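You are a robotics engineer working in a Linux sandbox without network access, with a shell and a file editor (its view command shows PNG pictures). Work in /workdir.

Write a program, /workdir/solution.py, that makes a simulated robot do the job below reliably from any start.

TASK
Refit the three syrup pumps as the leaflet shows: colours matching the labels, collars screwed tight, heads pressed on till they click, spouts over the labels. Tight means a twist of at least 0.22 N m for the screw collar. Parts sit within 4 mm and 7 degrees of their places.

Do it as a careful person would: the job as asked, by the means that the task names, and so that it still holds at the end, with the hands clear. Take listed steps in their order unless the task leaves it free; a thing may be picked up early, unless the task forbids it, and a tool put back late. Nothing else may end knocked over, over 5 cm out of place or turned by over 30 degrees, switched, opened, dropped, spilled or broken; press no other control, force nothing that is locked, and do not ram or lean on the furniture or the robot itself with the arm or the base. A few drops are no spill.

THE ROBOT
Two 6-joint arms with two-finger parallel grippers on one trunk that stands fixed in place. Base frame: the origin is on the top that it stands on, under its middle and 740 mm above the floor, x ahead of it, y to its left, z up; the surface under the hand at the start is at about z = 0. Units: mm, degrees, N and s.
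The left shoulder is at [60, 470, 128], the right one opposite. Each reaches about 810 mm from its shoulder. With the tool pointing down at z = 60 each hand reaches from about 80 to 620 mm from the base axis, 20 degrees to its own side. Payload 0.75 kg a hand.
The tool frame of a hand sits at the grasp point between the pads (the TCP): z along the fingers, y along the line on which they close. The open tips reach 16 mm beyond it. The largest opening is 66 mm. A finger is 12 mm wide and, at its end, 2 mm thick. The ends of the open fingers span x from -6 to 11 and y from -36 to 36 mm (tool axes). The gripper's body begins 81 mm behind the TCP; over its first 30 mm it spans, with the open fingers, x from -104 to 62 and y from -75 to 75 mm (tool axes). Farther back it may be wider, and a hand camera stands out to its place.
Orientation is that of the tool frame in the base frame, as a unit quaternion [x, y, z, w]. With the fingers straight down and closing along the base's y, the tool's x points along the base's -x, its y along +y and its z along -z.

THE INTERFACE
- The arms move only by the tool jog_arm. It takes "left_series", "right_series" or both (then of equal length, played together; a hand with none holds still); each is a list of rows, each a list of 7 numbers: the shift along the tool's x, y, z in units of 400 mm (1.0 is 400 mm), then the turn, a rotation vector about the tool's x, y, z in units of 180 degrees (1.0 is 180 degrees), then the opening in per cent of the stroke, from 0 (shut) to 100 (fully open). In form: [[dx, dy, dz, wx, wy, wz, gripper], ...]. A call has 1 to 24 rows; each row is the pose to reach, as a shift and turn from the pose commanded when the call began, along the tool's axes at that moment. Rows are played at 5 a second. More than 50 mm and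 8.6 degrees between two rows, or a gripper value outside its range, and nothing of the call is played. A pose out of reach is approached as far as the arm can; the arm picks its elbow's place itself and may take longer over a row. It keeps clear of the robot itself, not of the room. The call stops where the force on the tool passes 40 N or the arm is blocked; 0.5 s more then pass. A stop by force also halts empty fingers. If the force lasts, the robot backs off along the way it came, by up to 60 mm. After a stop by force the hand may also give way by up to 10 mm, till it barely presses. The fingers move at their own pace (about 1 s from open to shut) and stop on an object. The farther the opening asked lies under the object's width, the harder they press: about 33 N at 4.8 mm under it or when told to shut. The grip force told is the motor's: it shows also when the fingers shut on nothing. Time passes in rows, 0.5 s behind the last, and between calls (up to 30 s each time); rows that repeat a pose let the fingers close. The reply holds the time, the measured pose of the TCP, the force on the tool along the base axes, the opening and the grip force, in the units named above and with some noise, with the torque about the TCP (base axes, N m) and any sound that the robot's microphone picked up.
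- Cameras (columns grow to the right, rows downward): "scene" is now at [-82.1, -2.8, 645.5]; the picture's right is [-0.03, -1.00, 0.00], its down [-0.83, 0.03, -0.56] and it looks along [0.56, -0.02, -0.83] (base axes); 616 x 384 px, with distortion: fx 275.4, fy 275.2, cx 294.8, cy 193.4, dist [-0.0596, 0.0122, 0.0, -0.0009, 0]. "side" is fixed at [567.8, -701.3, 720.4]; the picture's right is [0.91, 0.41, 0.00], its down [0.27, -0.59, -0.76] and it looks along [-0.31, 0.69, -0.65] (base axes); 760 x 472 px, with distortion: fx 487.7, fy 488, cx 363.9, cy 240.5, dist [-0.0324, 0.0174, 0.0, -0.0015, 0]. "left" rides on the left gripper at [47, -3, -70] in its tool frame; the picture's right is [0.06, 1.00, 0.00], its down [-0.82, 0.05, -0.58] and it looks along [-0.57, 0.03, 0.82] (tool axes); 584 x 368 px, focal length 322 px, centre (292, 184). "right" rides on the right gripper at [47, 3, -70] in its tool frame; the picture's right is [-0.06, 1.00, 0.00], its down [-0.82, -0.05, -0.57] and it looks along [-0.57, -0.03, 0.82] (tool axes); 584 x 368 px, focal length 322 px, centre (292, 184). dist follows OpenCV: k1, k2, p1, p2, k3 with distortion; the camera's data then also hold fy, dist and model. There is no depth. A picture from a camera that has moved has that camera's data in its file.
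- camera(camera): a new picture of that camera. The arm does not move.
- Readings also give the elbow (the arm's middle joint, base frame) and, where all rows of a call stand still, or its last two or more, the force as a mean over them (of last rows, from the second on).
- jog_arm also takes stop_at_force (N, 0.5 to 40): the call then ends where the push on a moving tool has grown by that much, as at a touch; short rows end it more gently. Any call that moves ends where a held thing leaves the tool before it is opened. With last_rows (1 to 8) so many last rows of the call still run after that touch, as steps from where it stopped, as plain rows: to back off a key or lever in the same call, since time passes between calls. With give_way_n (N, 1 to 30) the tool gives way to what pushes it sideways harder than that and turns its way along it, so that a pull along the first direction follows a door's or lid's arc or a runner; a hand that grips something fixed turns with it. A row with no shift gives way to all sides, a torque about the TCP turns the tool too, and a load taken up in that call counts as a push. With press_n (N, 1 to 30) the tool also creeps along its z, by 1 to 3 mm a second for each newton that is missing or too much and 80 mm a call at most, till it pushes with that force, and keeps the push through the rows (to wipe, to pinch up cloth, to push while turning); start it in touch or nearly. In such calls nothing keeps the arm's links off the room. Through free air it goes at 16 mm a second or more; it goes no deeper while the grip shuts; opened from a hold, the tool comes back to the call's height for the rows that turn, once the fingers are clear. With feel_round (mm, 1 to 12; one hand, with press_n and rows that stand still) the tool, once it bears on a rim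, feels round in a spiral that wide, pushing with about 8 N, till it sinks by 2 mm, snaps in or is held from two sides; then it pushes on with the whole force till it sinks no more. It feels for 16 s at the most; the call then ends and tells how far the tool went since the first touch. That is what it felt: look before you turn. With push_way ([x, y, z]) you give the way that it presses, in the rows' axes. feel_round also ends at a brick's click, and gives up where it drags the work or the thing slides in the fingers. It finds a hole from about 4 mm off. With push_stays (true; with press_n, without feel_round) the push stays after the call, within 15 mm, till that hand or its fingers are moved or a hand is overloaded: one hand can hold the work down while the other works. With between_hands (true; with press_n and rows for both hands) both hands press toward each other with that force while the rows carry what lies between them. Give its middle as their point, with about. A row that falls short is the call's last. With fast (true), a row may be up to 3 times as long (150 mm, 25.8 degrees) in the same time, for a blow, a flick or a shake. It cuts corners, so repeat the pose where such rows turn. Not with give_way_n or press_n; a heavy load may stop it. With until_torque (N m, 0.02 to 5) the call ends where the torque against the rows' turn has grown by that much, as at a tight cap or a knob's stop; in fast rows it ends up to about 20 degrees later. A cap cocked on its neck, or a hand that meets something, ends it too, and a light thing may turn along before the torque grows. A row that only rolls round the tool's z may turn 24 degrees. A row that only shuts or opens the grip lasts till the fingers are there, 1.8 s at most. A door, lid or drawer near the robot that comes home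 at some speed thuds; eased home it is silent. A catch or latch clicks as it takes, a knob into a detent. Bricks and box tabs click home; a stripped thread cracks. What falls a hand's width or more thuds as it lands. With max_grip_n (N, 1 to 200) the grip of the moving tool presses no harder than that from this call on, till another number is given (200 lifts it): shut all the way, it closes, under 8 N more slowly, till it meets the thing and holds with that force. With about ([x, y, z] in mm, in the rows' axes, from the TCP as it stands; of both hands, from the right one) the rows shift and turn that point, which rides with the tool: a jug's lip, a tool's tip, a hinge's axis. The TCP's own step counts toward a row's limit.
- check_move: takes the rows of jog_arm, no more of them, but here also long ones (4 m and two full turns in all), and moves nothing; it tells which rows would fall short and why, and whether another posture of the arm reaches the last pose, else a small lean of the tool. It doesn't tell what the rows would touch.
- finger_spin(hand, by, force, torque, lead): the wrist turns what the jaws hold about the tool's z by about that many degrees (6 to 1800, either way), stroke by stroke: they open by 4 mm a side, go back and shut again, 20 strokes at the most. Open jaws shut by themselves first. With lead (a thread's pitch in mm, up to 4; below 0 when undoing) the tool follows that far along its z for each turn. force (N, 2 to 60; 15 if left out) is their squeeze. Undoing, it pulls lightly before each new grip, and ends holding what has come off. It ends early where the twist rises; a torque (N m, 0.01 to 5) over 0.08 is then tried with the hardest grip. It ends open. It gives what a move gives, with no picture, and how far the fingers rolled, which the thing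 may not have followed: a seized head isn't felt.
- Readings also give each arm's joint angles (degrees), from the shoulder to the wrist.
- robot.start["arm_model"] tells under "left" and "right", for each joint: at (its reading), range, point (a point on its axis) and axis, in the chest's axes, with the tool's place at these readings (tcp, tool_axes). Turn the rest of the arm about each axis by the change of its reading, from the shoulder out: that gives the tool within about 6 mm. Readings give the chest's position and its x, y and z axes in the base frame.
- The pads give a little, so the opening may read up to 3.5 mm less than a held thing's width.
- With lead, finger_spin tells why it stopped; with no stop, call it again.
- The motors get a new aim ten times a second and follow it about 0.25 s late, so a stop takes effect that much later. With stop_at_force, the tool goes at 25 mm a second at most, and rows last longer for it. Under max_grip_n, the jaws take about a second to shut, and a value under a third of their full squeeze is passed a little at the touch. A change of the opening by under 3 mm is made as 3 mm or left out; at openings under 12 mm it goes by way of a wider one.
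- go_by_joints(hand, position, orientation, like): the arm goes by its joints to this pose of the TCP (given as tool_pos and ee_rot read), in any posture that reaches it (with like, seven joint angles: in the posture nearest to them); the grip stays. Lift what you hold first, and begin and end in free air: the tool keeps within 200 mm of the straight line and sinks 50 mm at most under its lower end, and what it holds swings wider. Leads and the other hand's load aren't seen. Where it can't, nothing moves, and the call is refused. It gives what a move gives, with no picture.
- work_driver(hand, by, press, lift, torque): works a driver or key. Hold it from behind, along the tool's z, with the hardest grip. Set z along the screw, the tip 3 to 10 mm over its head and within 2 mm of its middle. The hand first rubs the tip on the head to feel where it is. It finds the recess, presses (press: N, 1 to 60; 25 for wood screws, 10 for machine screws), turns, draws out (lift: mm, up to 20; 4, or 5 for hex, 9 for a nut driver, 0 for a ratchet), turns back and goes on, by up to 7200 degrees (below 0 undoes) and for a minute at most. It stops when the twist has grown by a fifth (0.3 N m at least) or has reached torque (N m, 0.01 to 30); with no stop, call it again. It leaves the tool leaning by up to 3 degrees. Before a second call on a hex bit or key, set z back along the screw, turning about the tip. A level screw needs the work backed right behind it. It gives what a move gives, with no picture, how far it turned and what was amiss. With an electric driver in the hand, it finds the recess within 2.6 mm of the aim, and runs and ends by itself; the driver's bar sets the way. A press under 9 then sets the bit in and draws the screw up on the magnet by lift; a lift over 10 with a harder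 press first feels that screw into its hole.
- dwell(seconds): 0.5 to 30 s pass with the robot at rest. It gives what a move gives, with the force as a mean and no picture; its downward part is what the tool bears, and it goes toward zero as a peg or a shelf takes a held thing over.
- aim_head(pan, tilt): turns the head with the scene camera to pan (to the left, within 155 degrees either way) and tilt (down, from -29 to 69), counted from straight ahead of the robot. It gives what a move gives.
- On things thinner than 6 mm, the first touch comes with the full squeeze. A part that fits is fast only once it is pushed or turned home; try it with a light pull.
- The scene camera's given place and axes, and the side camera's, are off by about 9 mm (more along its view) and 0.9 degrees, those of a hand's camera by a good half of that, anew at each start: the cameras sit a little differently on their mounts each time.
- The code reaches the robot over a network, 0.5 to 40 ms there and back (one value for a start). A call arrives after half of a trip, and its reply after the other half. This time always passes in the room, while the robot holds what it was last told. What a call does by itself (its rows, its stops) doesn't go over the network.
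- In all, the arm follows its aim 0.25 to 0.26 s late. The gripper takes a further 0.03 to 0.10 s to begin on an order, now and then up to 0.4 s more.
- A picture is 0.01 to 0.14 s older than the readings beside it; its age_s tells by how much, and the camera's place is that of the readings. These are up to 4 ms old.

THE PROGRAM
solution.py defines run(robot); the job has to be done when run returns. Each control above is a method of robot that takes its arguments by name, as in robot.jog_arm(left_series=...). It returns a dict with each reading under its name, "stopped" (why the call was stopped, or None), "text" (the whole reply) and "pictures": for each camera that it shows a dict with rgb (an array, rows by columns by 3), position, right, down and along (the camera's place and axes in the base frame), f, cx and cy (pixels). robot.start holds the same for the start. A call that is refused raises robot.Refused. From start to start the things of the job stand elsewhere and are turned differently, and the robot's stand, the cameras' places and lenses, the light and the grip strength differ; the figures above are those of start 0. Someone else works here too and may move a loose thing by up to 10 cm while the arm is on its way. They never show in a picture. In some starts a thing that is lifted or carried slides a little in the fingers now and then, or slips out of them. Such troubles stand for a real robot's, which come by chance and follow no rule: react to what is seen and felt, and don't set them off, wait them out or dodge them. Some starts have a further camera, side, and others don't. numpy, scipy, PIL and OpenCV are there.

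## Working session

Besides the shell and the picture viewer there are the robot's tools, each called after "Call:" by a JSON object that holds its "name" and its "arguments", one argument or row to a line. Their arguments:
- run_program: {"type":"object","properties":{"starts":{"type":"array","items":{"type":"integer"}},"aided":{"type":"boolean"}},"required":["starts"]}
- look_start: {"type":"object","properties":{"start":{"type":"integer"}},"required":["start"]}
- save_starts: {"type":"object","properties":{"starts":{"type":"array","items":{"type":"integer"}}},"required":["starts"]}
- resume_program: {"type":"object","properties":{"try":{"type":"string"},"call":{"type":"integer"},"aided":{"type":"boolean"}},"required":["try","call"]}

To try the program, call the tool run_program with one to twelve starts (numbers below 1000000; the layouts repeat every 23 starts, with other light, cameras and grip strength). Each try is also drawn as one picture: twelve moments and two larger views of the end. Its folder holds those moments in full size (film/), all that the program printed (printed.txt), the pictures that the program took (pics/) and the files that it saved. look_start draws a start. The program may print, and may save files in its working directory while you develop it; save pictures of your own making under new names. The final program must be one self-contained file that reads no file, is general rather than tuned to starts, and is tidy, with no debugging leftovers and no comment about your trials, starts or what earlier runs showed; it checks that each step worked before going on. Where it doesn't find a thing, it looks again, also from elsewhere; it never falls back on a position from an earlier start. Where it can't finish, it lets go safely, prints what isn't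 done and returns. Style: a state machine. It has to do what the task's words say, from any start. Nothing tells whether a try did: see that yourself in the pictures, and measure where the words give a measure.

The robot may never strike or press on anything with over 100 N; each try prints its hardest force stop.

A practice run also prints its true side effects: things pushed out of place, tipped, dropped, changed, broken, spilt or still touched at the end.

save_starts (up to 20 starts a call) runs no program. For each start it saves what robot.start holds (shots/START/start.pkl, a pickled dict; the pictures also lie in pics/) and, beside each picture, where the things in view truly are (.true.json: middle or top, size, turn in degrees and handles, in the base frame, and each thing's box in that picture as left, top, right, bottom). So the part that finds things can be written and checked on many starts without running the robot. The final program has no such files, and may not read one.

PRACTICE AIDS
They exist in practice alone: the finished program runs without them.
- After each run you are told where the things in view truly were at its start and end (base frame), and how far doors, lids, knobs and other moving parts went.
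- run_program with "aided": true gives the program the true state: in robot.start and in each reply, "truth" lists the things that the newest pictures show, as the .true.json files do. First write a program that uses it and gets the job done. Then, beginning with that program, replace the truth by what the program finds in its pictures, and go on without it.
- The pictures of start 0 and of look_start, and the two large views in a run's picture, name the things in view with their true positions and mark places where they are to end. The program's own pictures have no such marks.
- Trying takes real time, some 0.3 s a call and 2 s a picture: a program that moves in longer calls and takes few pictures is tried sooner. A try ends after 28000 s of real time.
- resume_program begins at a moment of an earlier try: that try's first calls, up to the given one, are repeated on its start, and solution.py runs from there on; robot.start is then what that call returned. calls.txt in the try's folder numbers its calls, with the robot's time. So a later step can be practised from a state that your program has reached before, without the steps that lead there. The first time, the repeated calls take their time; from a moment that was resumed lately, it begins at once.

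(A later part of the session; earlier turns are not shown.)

```bash
cd /workdir && cat src/10_kin.py src/12_vision.py
```

```text
import copy
import itertools

import cv2
import numpy as np
from scipy.optimize import least_squares
from scipy.spatial.distance import cdist
from scipy.spatial.transform import Rotation

rad, deg, norm = np.radians, np.degrees, np.linalg.norm
UP = np.array([0.0, 0.0, 1.0])


# ---------------------------------------------------------------- geometry and kinematics

def rot_z(a):
    c, s = np.cos(a), np.sin(a)
    return np.array([[c, -s, 0], [s, c, 0], [0, 0, 1]])


def rot_y(a):
    c, s = np.cos(a), np.sin(a)
    return np.array([[c, 0, s], [0, 1, 0], [-s, 0, c]])


def rot_of(vector):
    return cv2.Rodrigues(np.array(vector, float))[0]


def vec_of(matrix):
    return Rotation.from_matrix(matrix).as_rotvec()


def unit(v):
    return v / np.maximum(norm(v, axis=-1, keepdims=True), 1e-9)


def square_to(way):
    """Two directions that are square to a way and to each other."""
    return np.linalg.svd(way[None])[2][1:]


def wrap(angle):
    return (angle + np.pi) % (2 * np.pi) - np.pi


def bearing(way):
    return np.arctan2(way[1], way[0])


def first(pair):
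    return pair[0]


def tool_down(yaw, tilt=0.0):
    """Tool axes with the camera facing along yaw and the fingers leaning that way by tilt."""
    return rot_z(yaw) @ rot_y(np.pi - tilt)


class Pose:
    """A place and axes."""

    def __init__(self, at=(0, 0, 0), axes=np.eye(3)):
        self.at, self.axes = np.array(at, float), axes

    def __mul__(self, other):
        return Pose(self(other.at), self.axes @ other.axes)

    def __call__(self, points):
        return self.at + np.asarray(points) @ self.axes.T

    def inverse(self):
        return Pose(-self.axes.T @ self.at, self.axes.T)

    def moved(self, twist):
        """Shifted and turned about its own origin, along the outer axes."""
        return Pose(self.at + twist[:3], rot_of(twist[3:]) @ self.axes)

    def twist_to(self, other):
        return np.r_[other.at - self.at, vec_of(other.axes @ self.axes.T)]


def raised(pose, height):
    return Pose(pose.at + height * UP, pose.axes)


def backed(tool, length):
    return tool * Pose([0, 0, -length])


def spun(pose, angle):
    return pose * Pose(axes=rot_z(angle))


UPPER_ARM = np.array([59.55, 0.0, 300.0])
FOREARM = 300.0
HAND = 199.8
JOINTS = [0, 1, 3, 4, 5, 6]


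class Kinematics:
    """Closed-form model of one arm, with the wrist bent the usual way."""

    def __init__(self, start, side):
        model = start["arm_model"][side]
        self.shoulder = np.array(model["point"][1]) + np.round(start["chest position"])
        mirror = np.sign(model["axis"][0][2])
        self.signs = np.array([mirror, 1, 1, mirror, 1, mirror])
        self.limits = rad(np.array(model["range"])[JOINTS])
        self.limits[2, 0] = np.arctan2(UPPER_ARM[0], UPPER_ARM[2])
        self.limits[4, 0] = rad(12)
        self.limits[5] = rad([-172, 172])

    def frames(self, q):
        """TCP, tool axes, and a point on each joint's axis with that axis."""
        q = q * self.signs
        r1 = rot_z(q[0])
        r2 = r1 @ rot_y(q[1])
        r3 = r2 @ rot_y(q[2])
        r4 = r3 @ rot_z(q[3])
        tool = r4 @ rot_y(q[4]) @ rot_z(q[5])
        elbow = self.shoulder + r2 @ UPPER_ARM
        wrist = elbow + r3[:, 2] * FOREARM
        points = np.array([self.shoulder, self.shoulder, elbow, wrist, wrist, wrist])
        axes = np.array([UP, r1[:, 1], r1[:, 1], r3[:, 2], r4[:, 1], tool[:, 2]])
        return wrist + tool[:, 2] * HAND, tool, points, axes * self.signs[:, None]

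    def forward(self, q):
        return Pose(*self.frames(q)[:2])

    def jacobian(self, q, point=np.zeros(3)):
        tcp, tool, points, axes = self.frames(q)
        return np.vstack([np.cross(axes, tcp + tool @ point - points).T, axes.T])

    def inverse(self, tool):
        wrist = tool.at - tool.axes[:, 2] * HAND - self.shoulder
        upper, crook = norm(UPPER_ARM), np.arctan2(UPPER_ARM[0], UPPER_ARM[2])
        cosine = (wrist @ wrist - upper ** 2 - FOREARM ** 2) / (2 * upper * FOREARM)
        if abs(cosine) > 1:
            return None
        bend = np.arccos(cosine)
        swing = bearing(wrist)
        lift = (np.arctan2(norm(wrist[:2]), wrist[2]) - crook
                - np.arctan2(FOREARM * np.sin(bend), upper + FOREARM * cosine))
        m = (rot_z(swing) @ rot_y(lift + bend + crook)).T @ tool.axes
        return self.signs * [swing, lift, bend + crook, np.arctan2(m[1, 2], m[0, 2]),
                             np.arccos(np.clip(m[2, 2], -1, 1)), np.arctan2(m[2, 1], -m[2, 0])]

    def margin(self, q):
        return min((q - self.limits[:, 0]).min(), (self.limits[:, 1] - q).min())


# ---------------------------------------------------------------- pictures, and fitting shapes to them

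def camera_pose(picture):
    axes = np.array([picture["right"], picture["down"], picture["along"]]).T
    return Pose(picture["position"], Rotation.from_matrix(axes).as_matrix())


def ramp(value, low, high):
    return np.clip((value - low) / (high - low), 0, 1)


def blurred(image, width):
    return cv2.GaussianBlur(image, (0, 0), width)


# hue, its tolerance and the least saturation, once the table has been made grey
HUES = {"orange": (23, 15, 0.62), "pink": (-18, 19, 0.28), "green": (130, 28, 0.30), "blue": (215, 28, 0.24)}
DISC = cv2.getStructuringElement(cv2.MORPH_ELLIPSE, (5, 5))


class View:
    """A picture, balanced on the table's colour, with the pose of its camera."""

    def __init__(self, picture):
        self.pose, self.arm = camera_pose(picture), None
        self.focal = np.array([picture["f"], picture.get("fy", picture["f"])])
        self.centre = np.array([picture["cx"], picture["cy"]]) - 0.5
        rgb = np.ascontiguousarray(picture["rgb"])
        if picture.get("dist") is not None:
            lens = np.vstack([np.c_[np.diag(self.focal), self.centre], [0, 0, 1]])
            rgb = cv2.undistort(rgb, lens, np.array(picture["dist"], float))
        self.develop(rgb)

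    def develop(self, rgb):
        self.rgb = rgb
        image = blurred(rgb.astype(np.float32), 0.7)
        some = image[::4, ::4].reshape(-1, 3) + 1
        level = some.mean(1)
        pale = (np.ptp(some, axis=1) < 0.4 * level) & (level > np.median(level)) & (some.max(1) < 245)
        pale = some[pale] if pale.sum() > 50 else some
        image /= np.median(pale / pale.mean(1, keepdims=True), 0) * np.median(pale.mean(1))
        self.shade = np.sqrt(image + 0.03)
        self.light = image.mean(2)
        red, green, blue = np.moveaxis(image, 2, 0) / (self.light + 0.08)
        self.chroma = (2 * red - green - blue) / 6 ** 0.5 + 1j * (green - blue) / 2 ** 0.5
        self.clear = np.ones_like(self.light)
        self.tones = {}

    def tone(self, name):
        """How much each pixel looks like the named material, from 0 to 1."""
        if name not in self.tones:
            if name == "dark":
                self.tones[name] = ramp(np.log(self.light + 0.02), np.log(0.75), np.log(0.15))
            elif name == "wire":
                ridges = blurred(abs(cv2.Laplacian(blurred(self.shade.mean(2), 0.7), -1)), 1.2)
                self.tones[name] = cv2.dilate(cv2.erode(ramp(ridges / (self.noise(ridges) + 5e-4), 1.7, 3.2),
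                                                        DISC, iterations=2), DISC)
            elif name == "wire on blue":
                self.tones[name] = (self.tone("wire") + self.tone("not blue")) / 2
            elif name == "dark lines":
                dips = blurred(self.shade.mean(2), 2.5) - self.shade.mean(2)
                self.tones[name] = dips / np.sqrt(blurred(dips ** 2, 4) + 0.02 ** 2)
            elif name == "not blue":
                self.tones[name] = 1 - self.tone("blue")
            else:
                hue, tolerance, least = HUES[name]
                off = abs(np.angle(self.chroma * np.exp(-1j * rad(hue)), deg=True))
                self.tones[name] = (ramp(off, tolerance + 4, tolerance - 4)
                                    * ramp(abs(self.chroma), 0.6 * least, 1.15 * least))
            self.tones[name] = self.tones[name].astype(np.float32)
        return self.tones[name]

    def noise(self, values):
        """For each pixel, the median of these values over the pixels that are about as light."""
        bands = np.searchsorted(np.quantile(self.light, (0.1, 0.3, 0.5, 0.7)), self.light)
        medians = np.array([np.median(values[bands == k]) if (bands == k).any() else 0 for k in range(5)])
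        return blurred(medians[bands], 3)

    def grain(self, blur):
        """Each pixel's gradient with its angle doubled, of a length near 1 where it stands out of the noise."""
        if blur not in self.tones:
            right, down = (cv2.Sobel(self.shade, -1, *way) for way in ((1, 0), (0, 1)))
            squares = np.dstack([np.sum(square, 2) for square in (right ** 2 - down ** 2, 2 * right * down, right ** 2 + down ** 2)])
            floor = (5 * self.noise(squares[..., 2]) + 1e-3) / (1 + blur) ** 2
            squares = blurred(squares, blur) if blur else squares
            self.tones[blur] = (squares[..., :2] / (squares[..., 2] + floor)[..., None]).astype(np.float32)
        return self.tones[blur]

    def project(self, points):
        local = (points - self.pose.at) @ self.pose.axes
        return local[..., :2] / np.maximum(local[..., 2:], 1) * self.focal + self.centre

    def hide(self, points):
        """Leave out of account what lies behind the convex body with these corners."""
        points = points[(points - self.pose.at) @ self.pose.axes[:, 2] > 5]
        if len(points) > 2:
            cv2.fillConvexPoly(self.clear, cv2.convexHull(np.round(self.project(points)).astype(np.int32)), 0)

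    def hide_balls(self, balls):
        depths = (balls[:, :3] - self.pose.at) @ self.pose.axes[:, 2]
        for ball, depth in zip(balls, depths):
            if depth > 2 * ball[3]:
                centre = np.round(self.project(ball[:3])).astype(int).tolist()
                cv2.circle(self.clear, centre, int(ball[3] * self.focal[0] / depth), 0, -1)

    def showing(self, points):
        """Which of these points are in the picture and not hidden."""
        return sample(self.clear, self.project(points)[:, None])[:, 0] > 0.5

    def fork(self):
        """A copy in which more can be hidden."""
        view = copy.copy(self)
        view.clear = self.clear.copy()
        return view


def sample(image, pixels):
    """The image's values at a table of pixels; zero outside."""
    pixels = np.clip(pixels, -5, 5000).astype(np.float32)
    return np.concatenate([cv2.remap(image, pixels[k:k + 30000], None, cv2.INTER_LINEAR)
                           for k in range(0, len(pixels), 30000)])


def circle_edge(centre, radius, count):
    """Edges are arrays of (point, tangent, outward direction)."""
    angles = np.arange(count) * 2 * np.pi / count
    out = np.c_[np.cos(angles), np.sin(angles), 0 * angles]
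    return np.stack([centre + radius * out, np.cross(UP, out), out], 1)


def line_edge(a, b, outward, count):
    a, b = np.array(a, float), np.array(b, float)
    points = a + (b - a) * (np.arange(count)[:, None] + 1) / (count + 1)
    return np.stack(np.broadcast_arrays(points, unit(b - a), outward), 1)


def match_edges(view, pose, edges, tone, reach):
    """For each edge point in view: the point, its pixel as found, the normal there, and whether it was found."""
    points = pose(edges[:, 0])
    at = view.project(points)
    seen = sample(view.clear, at[:, None])[:, 0] > 0.99 if len(at) else np.zeros(0, bool)
    edges, points, at = edges[seen], points[seen], at[seen]
    if not len(at):
        return edges[:, 0], at, at, np.zeros(0, bool)
    along, out = (view.project(points + 0.1 * edges[:, k] @ pose.axes.T) - at for k in (1, 2))
    across = unit(along)[:, ::-1] * [1, -1]
    across *= np.where(np.sum(across * out, 1) < 0, -1, 1)[:, None]
    steps = np.arange(-reach - 2, reach + 2.1, 0.5)
    strip = at[:, None] + across[:, None] * steps[:, None]
    shade = sample(view.shade, strip)
    slope = norm(shade[:, 4:-2] - shade[:, 2:-4], axis=2)
    before, middle, after = slope[:, :-2], slope[:, 1:-1], slope[:, 2:]
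    clear = sample(view.clear, strip)
    worth = middle * (middle >= after) * (middle > before) * (np.minimum(clear[:, :-8], clear[:, 8:]) > 0.99)
    worth *= middle > 0.025
    if tone:
        values = sample(view.tone(tone), strip)
        contrast = values[:, :-8] - values[:, 8:]
        worth = np.sqrt(worth) * contrast * (contrast > 0.15)
    offsets = steps[4:-4]
    rows, best = np.arange(len(at)), np.argmax(worth * np.exp(-(offsets / reach) ** 2), 1)
    a, b, c = before[rows, best], middle[rows, best], after[rows, best]
    shift = offsets[best] + 0.5 * np.clip(0.5 * (a - c) / np.minimum(a - 2 * b + c, -1e-9), -1, 1)
    return edges[:, 0], at + across * shift[:, None], across, worth[rows, best] > 0


def freedom(shift, turn, axes=np.eye(3), pivot=np.zeros(3)):
    """How far a pose may be off, as a matrix of twists: spreads along and about the given axes (mm, degrees).
    It turns about the pivot, which is given from its origin."""
    spread = np.kron(np.eye(2), axes) * np.r_[np.ones(3) * shift, rad(np.ones(3) * turn)]
    spread[:3, 3:] = np.cross(pivot, spread[3:, 3:].T).T
    return spread


class Fit:
    """The pose at which a shape's edges lie on those of the views; quality is the share that do, of those shown."""

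    def __init__(self, views, shape, guess, spread, reaches=(8, 5, 3, 2, 2)):
        x = np.zeros(6)
        for reach in reaches:
            pose = guess.moved(spread @ x)
            matches = [(view, *match_edges(view, pose, edges, tone, reach))
                       for view in views for edges, tone in shape(pose.inverse()(view.pose.at))
                       if tone or reach < 6]
            for _ in range(4):
                miss, jac = self.misses(matches, guess.moved(spread @ x))
                jac = jac @ spread
                weighted = jac.T / (1 + (miss / max(reach / 4, 0.6)) ** 2)
                firmness = weighted @ jac + np.eye(6)
                x -= np.linalg.solve(firmness, weighted @ miss + x)
        self.pose = guess.moved(spread @ x)
        self.covariance = spread @ np.linalg.inv(firmness) @ spread.T
        self.count = int(np.sum(abs(self.misses(matches, self.pose)[0]) < 1))
        self.shown = sum(len(match[1]) for match in matches)
        self.quality = self.count / max(self.shown, 1)

    @staticmethod
    def misses(matches, pose):
        misses, jacs = [np.zeros(0)], [np.zeros((0, 6))]
        for view, points, pixels, across, found in matches:
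            points, across = pose(points[found]), across[found]
            local = (points - view.pose.at) @ view.pose.axes
            pull = across * view.focal / local[:, 2:]
            pull = np.c_[pull, -np.sum(pull * local[:, :2], 1) / local[:, 2]] @ view.pose.axes.T
            misses.append(np.sum((view.project(points) - pixels[found]) * across, 1))
            jacs.append(np.c_[pull, np.cross(points - pose.at, pull)])
        return np.concatenate(misses), np.vstack(jacs)


NO_SHIFT = np.zeros((1, 3))


def grid(span, step, axes=np.eye(3)[:2]):
    """Shifts along these axes, as far as span either way."""
    return np.array(list(itertools.product(np.arange(-span, span + 0.1, step), repeat=len(axes)))) @ axes


def turned(pose, span, step):
    return [spun(pose, angle) for angle in rad(np.arange(-span, span + 0.1, step))]


def by_tone(view, shape, pose, shifts, margin=None):
    """For each shift: how much more of its tone the shape has a margin inside its outline than outside."""
    margin = max(margin or 0.8 * norm(shifts[1] - shifts[0]), 1.5 * norm(pose.at - view.pose.at) / view.focal[0])
    score, seen, count = np.zeros(len(shifts)), np.zeros(len(shifts)), 0
    for edges, tone in shape(pose.inverse()(view.pose.at)):
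        if tone and len(edges):
            edges = edges[::1 + len(edges) // 60]
            inner, outer = (view.project(pose(edges[:, 0] + way * edges[:, 2]) + shifts[:, None])
                            for way in (-margin, margin))
            clear = sample(view.clear, inner) * sample(view.clear, outer)
            score += np.sum((sample(view.tone(tone), inner) - sample(view.tone(tone), outer)) * clear, 1)
            seen += clear.sum(1)
            count += len(edges)
    return score / np.maximum(seen, 0.7 * count + 1e-6)


def by_grain(view, shape, pose, shifts, slack=0.0):
    """For each shift: how well the picture's edges run along those of the shape, give or take a slack in mm."""
    edges = np.vstack([edges for edges, _ in shape(pose.inverse()(view.pose.at))])
    edges = edges[::1 + len(edges) // 80] if slack else edges
    points = pose(edges[:, 0])
    right, down = unit(view.project(points + 0.1 * edges[:, 1] @ pose.axes.T) - view.project(points)).T
    pixels = view.project(points + shifts[:, None])
    clear = sample(view.clear, pixels)
    grain = view.grain(round(2 * slack * view.focal[0] / norm(pose.at - view.pose.at)) / 2)
    along = np.sum(sample(grain, pixels) * np.c_[down ** 2 - right ** 2, -2 * right * down], 2)
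    return np.sum(along * clear, 1) / np.maximum(clear.sum(1), (0.7 if slack else 0.5) * len(edges))


def by_coils(view, shape, pose, shifts):
    """For each shift: how well the wire of a spring lies on thin dark lines, at the best of its spins."""
    turns = np.arange(0, 10, 1 / 15)
    wire = np.c_[6.7 * np.cos(2 * np.pi * turns), 6.7 * np.sin(2 * np.pi * turns),
                 np.interp(turns, (0, 1, 9, 10), (0.65, 1.95, 38.05, 39.35))]
    return 1.3 * np.max([sample(view.tone("dark lines"), view.project(guess(wire) + shifts[:, None])).mean(1)
                         for guess in turned(pose, 157.5, 45)], 0)


def scan(view, shape, guesses, shifts, cue=by_tone, tolls=0.0):
    """The best score and pose of a shape among the guesses, shifted; 1 is perfect. Tolls tip the choice."""
    scores = np.array([cue(view, shape, pose, shifts) for pose in guesses])
    guess, shift = np.unravel_index(np.argmax(scores - tolls), scores.shape)
    return scores[guess, shift], Pose(guesses[guess].at + shifts[shift], guesses[guess].axes)


WORK_AREA = np.stack(np.meshgrid(np.arange(-90.0, 600, 3), np.arange(-570.0, 571, 3), 0.0), -1)[:, :, 0]


def peaks(view, tone, height, radius, count):
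    """The likeliest places on the table of patches with this tone and radius, at this height."""
    image = sample(view.tone(tone) * view.clear, view.project(WORK_AREA + height * UP))
    response = blurred(image, radius / 6) - blurred(image, radius / 2)
    tops = (response > 0.12) & (response == cv2.dilate(response, np.ones((int(radius / 3) * 2 + 1,) * 2)))
    return WORK_AREA[tops][np.argsort(-response[tops])[:count]]
```

```bash
cd /workdir && cat src/14_shapes.py src/16_calib.py src/18_room.py
```

```text
# ---------------------------------------------------------------- the shapes of things

COLOURS = ("orange", "green", "pink")
NECKS = {"orange": np.array([0, 90.0, 0]), "green": np.zeros(3), "pink": np.array([0, -90.0, 0])}
STATION_HALF = np.array([50.5, 140.5])      # the labels are on its -x side
STATION_TOP = 101.0
DISC_RADIUS = 30.6
NECK_TOP = 118.0


def box_edges(half, height, count):
    corners = [np.r_[half * sign, height] for sign in ([1, 1], [-1, 1], [-1, -1], [1, -1])]
    return np.vstack([line_edge(a, b, unit(a + b) * [1, 1, 0], count)
                      for a, b in zip(corners, corners[1:] + corners[:1])])


def station_shape(eye):
    discs = [(circle_edge(NECKS[c] + STATION_TOP * UP, DISC_RADIUS, 70), c) for c in COLOURS]
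    return discs + [(box_edges(STATION_HALF, STATION_TOP, 25), None)]


def bare_station_shape(eye):
    rims = [circle_edge(NECKS[c] + NECK_TOP * UP, radius, 30) for c in COLOURS for radius in (11.0, 16.1)]
    return station_shape(eye) + [(np.vstack(rims), None)]


def finger_shape(gap):
    """The outline of both fingers as the hand's camera sees it, in the tool frame."""
    lines = [((8.2, 1.06, 16), (13.25, 12.79, -10), (1, 0, 0.2), 25),
             ((6.5, -0.07, 15.25), (-2, -0.11, 15.22), (0, -1, 0), 10),
             ((-1.31, -0.17, 16), (-18.3, 4.53, -30), (0, -1, 0), 30)]
    one = np.vstack([line_edge(*line) for line in lines])
    one[:, 0, 1] += gap / 2
    return lambda eye: [(np.vstack([one, one * [1, -1, 1]]), "dark")]


FINGER_HULL = np.array([[8.4, 0.6, 16.3], [-1.6, -0.4, 16.3], [22, 33, -55], [-28, 7, -55], [-28, 45, -55]])


def hide_fingers(view, tool, gap):
    for sign in (1, -1):
        view.hide(tool((FINGER_HULL + [0, gap / 2, 0]) * [1, sign, 1]))


class Solid:
    """A turned part: its profile runs from the foot to the top as (radius, height), about its own z."""

    def __init__(self, profile, tone, bores=(), spout=(), ribbed=False, coils=None):
        self.radii, self.heights = np.array(profile, float).T
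        self.tone, self.bores, self.spout, self.coils = tone, bores, spout, coils
        self.height, self.middle, self.lowest = self.heights[-1], self.heights[-1] / 2 * UP, 0.0
        slopes = np.arctan2(np.diff(self.radii), np.diff(self.heights))
        self.sharp = np.r_[True, (abs(np.diff(slopes)) > rad(40)) | ribbed, True]
        levels = np.union1d(self.heights, np.arange(self.heights[0], self.height, 10))
        self.skin = np.vstack([circle_edge(z * UP, self.radii[abs(self.heights - z) < 0.1].max(
            initial=np.interp(z, self.heights, self.radii)), 8)[:, 0] for z in levels]
            + [np.linspace(a, b, 5) for a, b, _ in spout])

    def above(self, lowest, tone):
        """The same part where it shows only above some height."""
        shown = copy.copy(self)
        shown.lowest, shown.tone = lowest, tone
        return shown

    def spoutless(self):
        body = copy.copy(self)
        body.spout = ()
        return body

    def __call__(self, eye):
        corners = list(zip(self.radii, self.heights))
        edges = [circle_edge(z * UP, r, int(12 + 2.5 * r)) for r, z in itertools.compress(corners, self.sharp)]
        edges += [circle_edge(z * UP, r, int(12 + 2.5 * r)) for r, z in self.bores]
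        for (r0, z0), (r1, z1) in zip(corners, corners[1:]):
            if z1 - z0 > 3:
                edges += flanks(eye, Pose(z0 * UP), r0, r1, z1 - z0)
        for a, b, radius in self.spout:
            edges += flanks(eye, pointing(a, b), radius, radius, norm(np.subtract(b, a)))
        edges = np.vstack(edges)
        edges = edges[edges[:, 0, 2] >= self.lowest]
        near = edges[:, 0] + 0.5 * edges[:, 2]
        steps = np.arange(-70, 70, 0.7)
        ray = near[:, None] + unit(near - eye)[:, None] * steps[:, None]
        within = norm(ray[..., :2], axis=2) < np.interp(ray[..., 2], self.heights, self.radii, 0, 0)
        shown, backed = ~within[:, steps < -0.5].any(1), within[:, steps >= -0.5].any(1)
        return [(edges[shown & ~backed], self.tone), (edges[shown & backed], None)]


def pointing(a, b):
    """A frame at a with its z toward b, for points in the x-z plane."""
    return Pose(a, rot_y(np.arctan2(b[0] - a[0], b[2] - a[2])))


def flanks(eye, foot, r0, r1, length):
    """The two outline edges of a cone that rises along the z of foot."""
    eye = foot.inverse()(eye)
    cosine = (r0 + (r1 - r0) * eye[2] / length) / max(norm(eye[:2]), 1e-6)
    if abs(cosine) > 0.9:
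        return []
    edges = []
    for sign in (1, -1):
        out = rot_z(np.arctan2(eye[1], eye[0]) + sign * np.arccos(cosine))[:, 0]
        edges.append(line_edge(foot(r0 * out), foot(r1 * out + length * UP), foot.axes @ out, int(length / 1.5) + 1))
    return edges


class Boxes:
    """The outline of a blue holder made of boxes, each given by two opposite corners."""

    def __init__(self, *boxes):
        self.low, self.high = np.sort(np.array(boxes, float), 1).transpose(1, 0, 2)
        edges = []
        for low, high in zip(self.low, self.high):
            for axis, signs in itertools.product(range(3), itertools.product((-1, 1), repeat=2)):
                outward, along = np.insert(signs, axis, 0), np.eye(3)[axis] * (high - low) / 2
                middle = (low + high + outward * (high - low)) / 2
                edges.append(line_edge(middle - along, middle + along, unit(outward), int(norm(along) / 3)))
        self.edges = np.vstack(edges)

    def __call__(self, eye):
        edges = self.edges.copy()
        across = unit(np.cross(edges[:, 1], edges[:, 0] - eye))
        edges[:, 2] = across * np.sign(np.sum(across * edges[:, 2], 1, keepdims=True))
        rays = (edges[:, 0] + 0.5 * edges[:, 2] - eye)[:, None] + 1e-9
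        crossings = np.sort([(self.low - eye) / rays, (self.high - eye) / rays], 0)
        return [(edges[(crossings[0].max(2) > crossings[1].min(2)).all(1)], "blue")]


PAD = np.array([3.2, 0.0, 11.0])        # the middle between the pads, in the tool frame


class Grip:
    """A round stretch of a part for the pads to close on: a frame with z along it, and the gap that it leaves."""

    def __init__(self, height, width, aside=0.0):
        self.frame, self.width = Pose([aside, 0, height], rot_y(np.pi / 2 * bool(aside))), width


class Kind:
    """A sort of part.
    grips: the first is for fitting it, and the others are for picking it up after a fall.
    lift: how far it has to rise to be clear of its holder.
    heights: where over the table its foot meets the pump, where it is let go, and where it ends.
    rests: the tilts and spins at which it may come to rest on a level surface, or against something.
    sunk: up to what height it is hidden in a holder and on the pump.
    least: the likeness that it shows at the least.
    on_blue: the tone by which a colourless part stands out from its holder."""

    def __init__(self, name, shape, grips=(None,), lift=35.0, heights=(0, 0, 0), rests=(), sunk=0.0, least=0.43,
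                 on_blue=None):
        self.name, self.shape, self.lift, self.least = name, shape, lift, least
        self.grip, *self.other_grips = grips
        self.entry, self.release, self.seat = heights
        self.rests = [self.resting(rot_y(rad(tilt)) @ rot_z(rad(spin))) for tilt, spin in rests]
        self.stored = shape.above(sunk, on_blue or shape.tone)
        self.seated = shape.above(sunk, None if on_blue else shape.tone)

    def resting(self, axes):
        """Poses all round in which the part rests over the origin, as it does with these axes."""
        shape = self.shape
        at = -axes @ shape.middle * [1, 1, 0] - (shape.skin @ axes[2]).min() * UP
        count = int(norm(shape.skin - shape.middle, axis=1).max()) if shape.spout or abs(axes[2, 2]) < 0.9 else 1
        return [Pose(axes=rot_z(2 * np.pi * k / count)) * Pose(at, axes) for k in range(count)]


SPOUT = [((12, 0, 16.5), (41.7, 0, 15.5), 3.4), ((41.7, 0, 15.5), (48.5, 0, 9), 3.4)]
COILS = Solid([(7.0, z) for z in np.linspace(0.5, 39.5, 14)], None, ribbed=True)
NECK = Kind("neck", Solid([(16.1, STATION_TOP), (16.1, NECK_TOP)], None, [(11, NECK_TOP)]))
BARREL = Kind("barrel", Solid([(3.8, 0), (3.8, 38), (10.5, 48), (10.5, 88), (15.1, 88), (15.1, 90.4), (11, 90.4),
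                               (11, 108)], None, [(9.5, 108)]),
              [Grip(100.5, 21), Grip(72, 21), Grip(56, 21), Grip(27, 7)],
              lift=106, heights=(118, 30, 30.6), rests=[(55, 0), (83, 0), (115, 0)], sunk=87.9, least=0.48,
              on_blue="not blue")
SPRING = Kind("spring", Solid([(7.5, 0.5), (7.5, 39.5)], "wire", coils=COILS), [Grip(32, 13.7), Grip(10, 13.7)],
              lift=45, heights=(138, 118, 88), rests=[(0, 0), (90, 0)], least=0.35, on_blue="wire on blue")
PLUNGERS = {c: Kind(c + " plunger", Solid([(7.7, 0.6), (7.7, 9), (5.05, 9), (5.05, 49.4), (3.95, 52)], c, [(2.3, 52)]),
                    [Grip(43, 8.8), Grip(21, 8.8), Grip(5, 14.5)],
                    heights=(138, 128, 129), rests=[(0, 0), (60, 0), (94, 0), (125, 0)], sunk=9.5) for c in COLOURS}
COLLAR = Kind("collar", Solid([(20.6, 0), (20.6, 19.5), (15, 20.5), (13.6, 36)], "dark", [(6, 36), (17.5, 0)]),
              [Grip(30.5, 28.6), Grip(8, 40.3)],
              heights=(180, 115, 106), rests=[(0, 0), (90, 0), (112, 0), (180, 0)])
HEADS = {c: Kind(c + " head", Solid([(12.5, 0), (12.5, 18.4), (14.45, 22.4), (13, 24)], c, [(5.3, 0)], SPOUT),
                 [Grip(20, 27.3), Grip(5, 24), Grip(16, 6, aside=32)],
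                 heights=(181, 177, 170), rests=[(0, 0), (84, 78), (84, -78), (180, 0)]) for c in COLOURS}

BARREL_TOP = BARREL.shape.above(93, None)


def spout_seen(view, kind, pose, least=0.3):
    """A standing head's pose, spun to where the view shows its spout; None if that doesn't show."""
    def score(pose):
        toned = sample(view.tone(kind.shape.tone) * view.clear, view.project(pose(core))[None]).mean()
        return toned * by_grain(view, lambda eye: [(np.vstack(flanks(eye, root, 3.4, 3.4, 26)), None)], pose, NO_SHIFT, 0.5)[0]

    root = pointing((16, 0, 16.4), SPOUT[0][1])
    core = root(np.arange(26)[:, None] * UP)
    best = max(turned(pose, 180, 2), key=score)
    note("spout", score(best))
    return best if score(best) > least else None


def coil_in_barrel(view, barrel):
    """How much of a seated spring's top coil shows as a light line through the barrel's mouth, from 0 to 1."""
    eye, shares = barrel.inverse()(view.pose.at), [0.0]
    for height, shift in itertools.product(range(95, 99), grid(2, 0.5)):
        coil = circle_edge(height * UP + shift, 6.8, 60)
        rays = eye - coil[:, 0]
        at_mouth = coil[:, 0] + rays * (BARREL.shape.height - height) / rays[:, 2:]
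        coil = coil[norm(at_mouth[:, :2], axis=1) < 7.5]
        if len(coil) >= 20:
            points = barrel(coil[:, 0] + np.multiply.outer((-0.8, 0, 0.8), coil[:, 2]))
            inner, on, outer = sample(view.light, view.project(points))
            shares.append(np.mean(on > np.maximum(inner, outer)))
    return max(shares)


class Holder:
    """The stand or the board: its outline, its size, and its slots with the kinds that each may hold."""

    def __init__(self, name, shape, slots):
        self.name, self.shape, self.slots = name, shape, slots
        self.top = shape.high[:, 2].max()
        self.kinds = {kind for _, kind in slots}


STAND = Holder("stand", Boxes([(-95, -42, 0), (95, 42, 6)], [(-94.5, -21.5, 88.5), (94.5, 21.5, 100)],
                              [(87, -20, 0), (93, 20, 90)], [(-87, -20, 0), (-93, 20, 90)]),
               [((x, 0, 12), BARREL) for x in (-60, 0, 60)])
BOARD = Holder("board", Boxes([(-95, -55, 0), (95, 55, 13)]),
               [((x, y, 13 if kind is SPRING else 5), kind)
                for x in (-60, 0, 60) for y in (-30, 30) for kind in (SPRING, *PLUNGERS.values())])


# ---------------------------------------------------------------- calibration of an arm on the station

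# spreads of: joint offsets, the base's shift and tilt, the camera's shift and turn on its mount
CALIBRATION_SPREAD = np.r_[rad([3, 1, 1, 3, 2, 3]), 20, 20, 4, rad([0.4, 0.4, 0.01]), 7, 7, 7, rad([0.5, 0.5, 0.5])]
POSE_NOISE = np.diag(np.r_[[0.2] * 3, rad([0.1] * 3)] ** 2)


class Calibration:
    """What lies between an arm's readings and the truth, learned from its camera's views of known shapes."""

    def __init__(self, kin):
        self.kin = kin
        self.nominal_mounts = []
        self.sightings = []
        self.fingers = None
        self.x = np.zeros(len(CALIBRATION_SPREAD))

    def note_mount(self, joints, reported):
        mount = self.kin.forward(joints).inverse() * reported
        self.nominal_mounts.append(np.r_[mount.at, vec_of(mount.axes)])
        middle = np.median(self.nominal_mounts, 0)
        self.nominal = Pose(middle[:3], rot_of(middle[3:]))
        self.apply(self.x)

    def apply(self, x):
        values = x * CALIBRATION_SPREAD
        self.x, self.offsets = x, values[:6]
        self.base = Pose(self.kin.shoulder).moved(values[6:12]) * Pose(-self.kin.shoulder)
        self.mount = self.nominal.moved(values[12:])

    def joints_of(self, reported, joints):
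        """The joint readings, refined by the camera pose that came with a picture."""
        weights = np.repeat([1.0, 200.0], 3)
        jac = weights[:, None] * self.kin.jacobian(joints)
        miss = weights * self.kin.forward(joints).twist_to(reported * self.nominal.inverse())
        return joints + np.linalg.solve(jac.T @ jac + 100 * np.eye(6), jac.T @ miss)

    def tool(self, joints):
        return self.base * self.kin.forward(joints + self.offsets)

    @staticmethod
    def sighting(view, fit):
        """A fitted pose in the camera's frame, with the matrix that turns a miss into standard deviations."""
        turn = np.kron(np.eye(2), view.pose.axes.T)
        seen = view.pose.inverse() * fit.pose
        lever = np.eye(6)
        lever[:3, 3:] = np.cross(seen.at, np.eye(3))
        covariance = turn @ fit.covariance @ turn.T + lever @ POSE_NOISE @ lever.T
        return seen, np.linalg.inv(np.linalg.cholesky(covariance))

    def solve(self, station):
        joints = [self.joints_of(reported, joints) for reported, joints, _, _ in self.sightings]

        def misses(x):
            self.apply(x)
            pairs = [((self.tool(q) * self.mount).inverse() * station, *rest)
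                     for q, (_, _, *rest) in zip(joints, self.sightings)]
            if self.fingers:
                pairs.append((self.mount.inverse(), *self.fingers))
            each = [whiten @ expected.twist_to(seen) for expected, seen, whiten in pairs]
            return np.concatenate([x] + [miss / (1 + miss @ miss / 50) ** 0.25 for miss in each])

        result = least_squares(misses, self.x, method="lm", xtol=1e-4, ftol=1e-5)
        self.apply(result.x)
        return np.sqrt(np.mean(result.fun ** 2))


def coarse_station(view, station, reach):
    """The station's pose, swung about the camera so that its three discs cover their colours."""
    shifts = np.array(list(itertools.product(range(-reach, reach + 1, 1 + reach // 40), repeat=2)))
    score = np.zeros(len(shifts))
    for colour in COLOURS:
        for radius, sign in ((DISC_RADIUS - 5, 1), (DISC_RADIUS + 6, -1)):
            ring = station(circle_edge(NECKS[colour] + STATION_TOP * UP, radius, 20)[:, 0])
            score += sign * sample(view.tone(colour), view.project(ring) + shifts[:, None]).mean(1)
    right, down = shifts[np.argmax(score)] / view.focal
    return view.pose * Pose(axes=rot_of([-down, right, 0])) * view.pose.inverse() * station


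# ---------------------------------------------------------------- what stands in the way

def block(pose, half, bottom, top, radius=0.0):
    """A rectangle, widened by a radius and raised from bottom to top in its own frame."""
    return np.r_[pose.at, pose.axes.ravel(), np.ones(2) * half, bottom, top, radius]


def post(place, radius, top):
    return block(Pose([place[0], place[1], 0]), 0, -100, top, radius)


class Obstacles:
    """Named groups of blocks."""

    def __init__(self):
        self.groups = {}

    def put(self, name, *blocks):
        self.groups[name] = blocks
        self.blocks = np.array([one for group in self.groups.values() for one in group])
        self.names = [name for name, group in self.groups.items() for _ in group]

    def distances(self, points, spared=()):
        """For each block that isn't spared, a row with its distances from these points."""
        blocks = self.blocks[[name not in spared for name in self.names]]
        local = (points - blocks[:, None, :3]) @ blocks[:, 3:12].reshape(-1, 3, 3)
        half_x, half_y, bottom, top, radius = blocks[:, 12:].T[:, :, None]
        x, y, z = abs(local[..., 0]) - half_x, abs(local[..., 1]) - half_y, local[..., 2]
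        return beyond(beyond(x, y) - radius, np.maximum(z - top, bottom - z))

    def gaps(self, balls, spared=()):
        """For each block that isn't spared, its distance from the nearest of these balls."""
        return (self.distances(balls[:, :3], spared) - balls[:, 3]).min(1)

    def in_sight(self, eye, points, beginning):
        """Which of the points no block hides from the eye, leaving out the beginning of the way from each."""
        rays = points + unit(eye - points) * np.arange(beginning, beginning + 130, 10)[:, None, None]
        return (self.distances(rays.reshape(-1, 3)).min(0) > 0).reshape(-1, len(points)).all(0)


def beyond(a, b):
    """The distance from a corner, given those from its two sides; negative inside."""
    return np.hypot(np.maximum(a, 0), np.maximum(b, 0)) + np.minimum(np.maximum(a, b), 0)


def balls(a, b, radius, count):
    """A row of balls as (x, y, z, radius); the arms' bodies are made of these."""
    return np.c_[np.linspace(a, b, count), np.linspace(*np.ones(2) * radius, count)]


def ball_gap(a, b):
    return (cdist(a[:, :3], b[:, :3]) - a[:, 3:] - b[:, 3]).min()


FINGER_BALLS = np.vstack([balls((6, 1.5, 13), (15, 17, -45), (3, 10), 7),
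                          balls((0.5, 1.5, 13), (-17, 17, -45), (3, 10), 7), balls((-10, 20, -65), (8, 20, -65), 16, 2)])
HAND_BALLS = np.vstack([balls((-16, -60, -95), (-16, 60, -95), 17, 7), balls((12, -60, -95), (12, 60, -95), 17, 7),
                        balls((-82, 0, -114), (-45, 0, -112), (28, 20), 3), balls((50, 0, -76), (40, 0, -95), 20, 2),
                        balls((0, 0, -135), (0, 0, -200), 38, 3)])
MAST_BALLS = balls((0, 0, 70), (-82, 0, 640), 24, 24)
SIDE_WALLS = 593.0


def hand_balls(tool, gap):
    finger = FINGER_BALLS + [0, gap / 2, 0, 0]
    hand = np.vstack([finger, finger * [1, -1, 1, 1], HAND_BALLS])
    return np.c_[tool(hand[:, :3]), hand[:, 3]]


def blocks_of(kind, pose):
    shape = kind.shape
    stretches = zip(shape.radii, shape.radii[1:], shape.heights, shape.heights[1:])
    return ([block(pose, 0, z0, z1, max(r0, r1)) for r0, r1, z0, z1 in stretches if z1 - z0 > 2]
            + [block(pose * pointing(a, b), 0, 0, norm(np.subtract(b, a)), radius) for a, b, radius in shape.spout])
```

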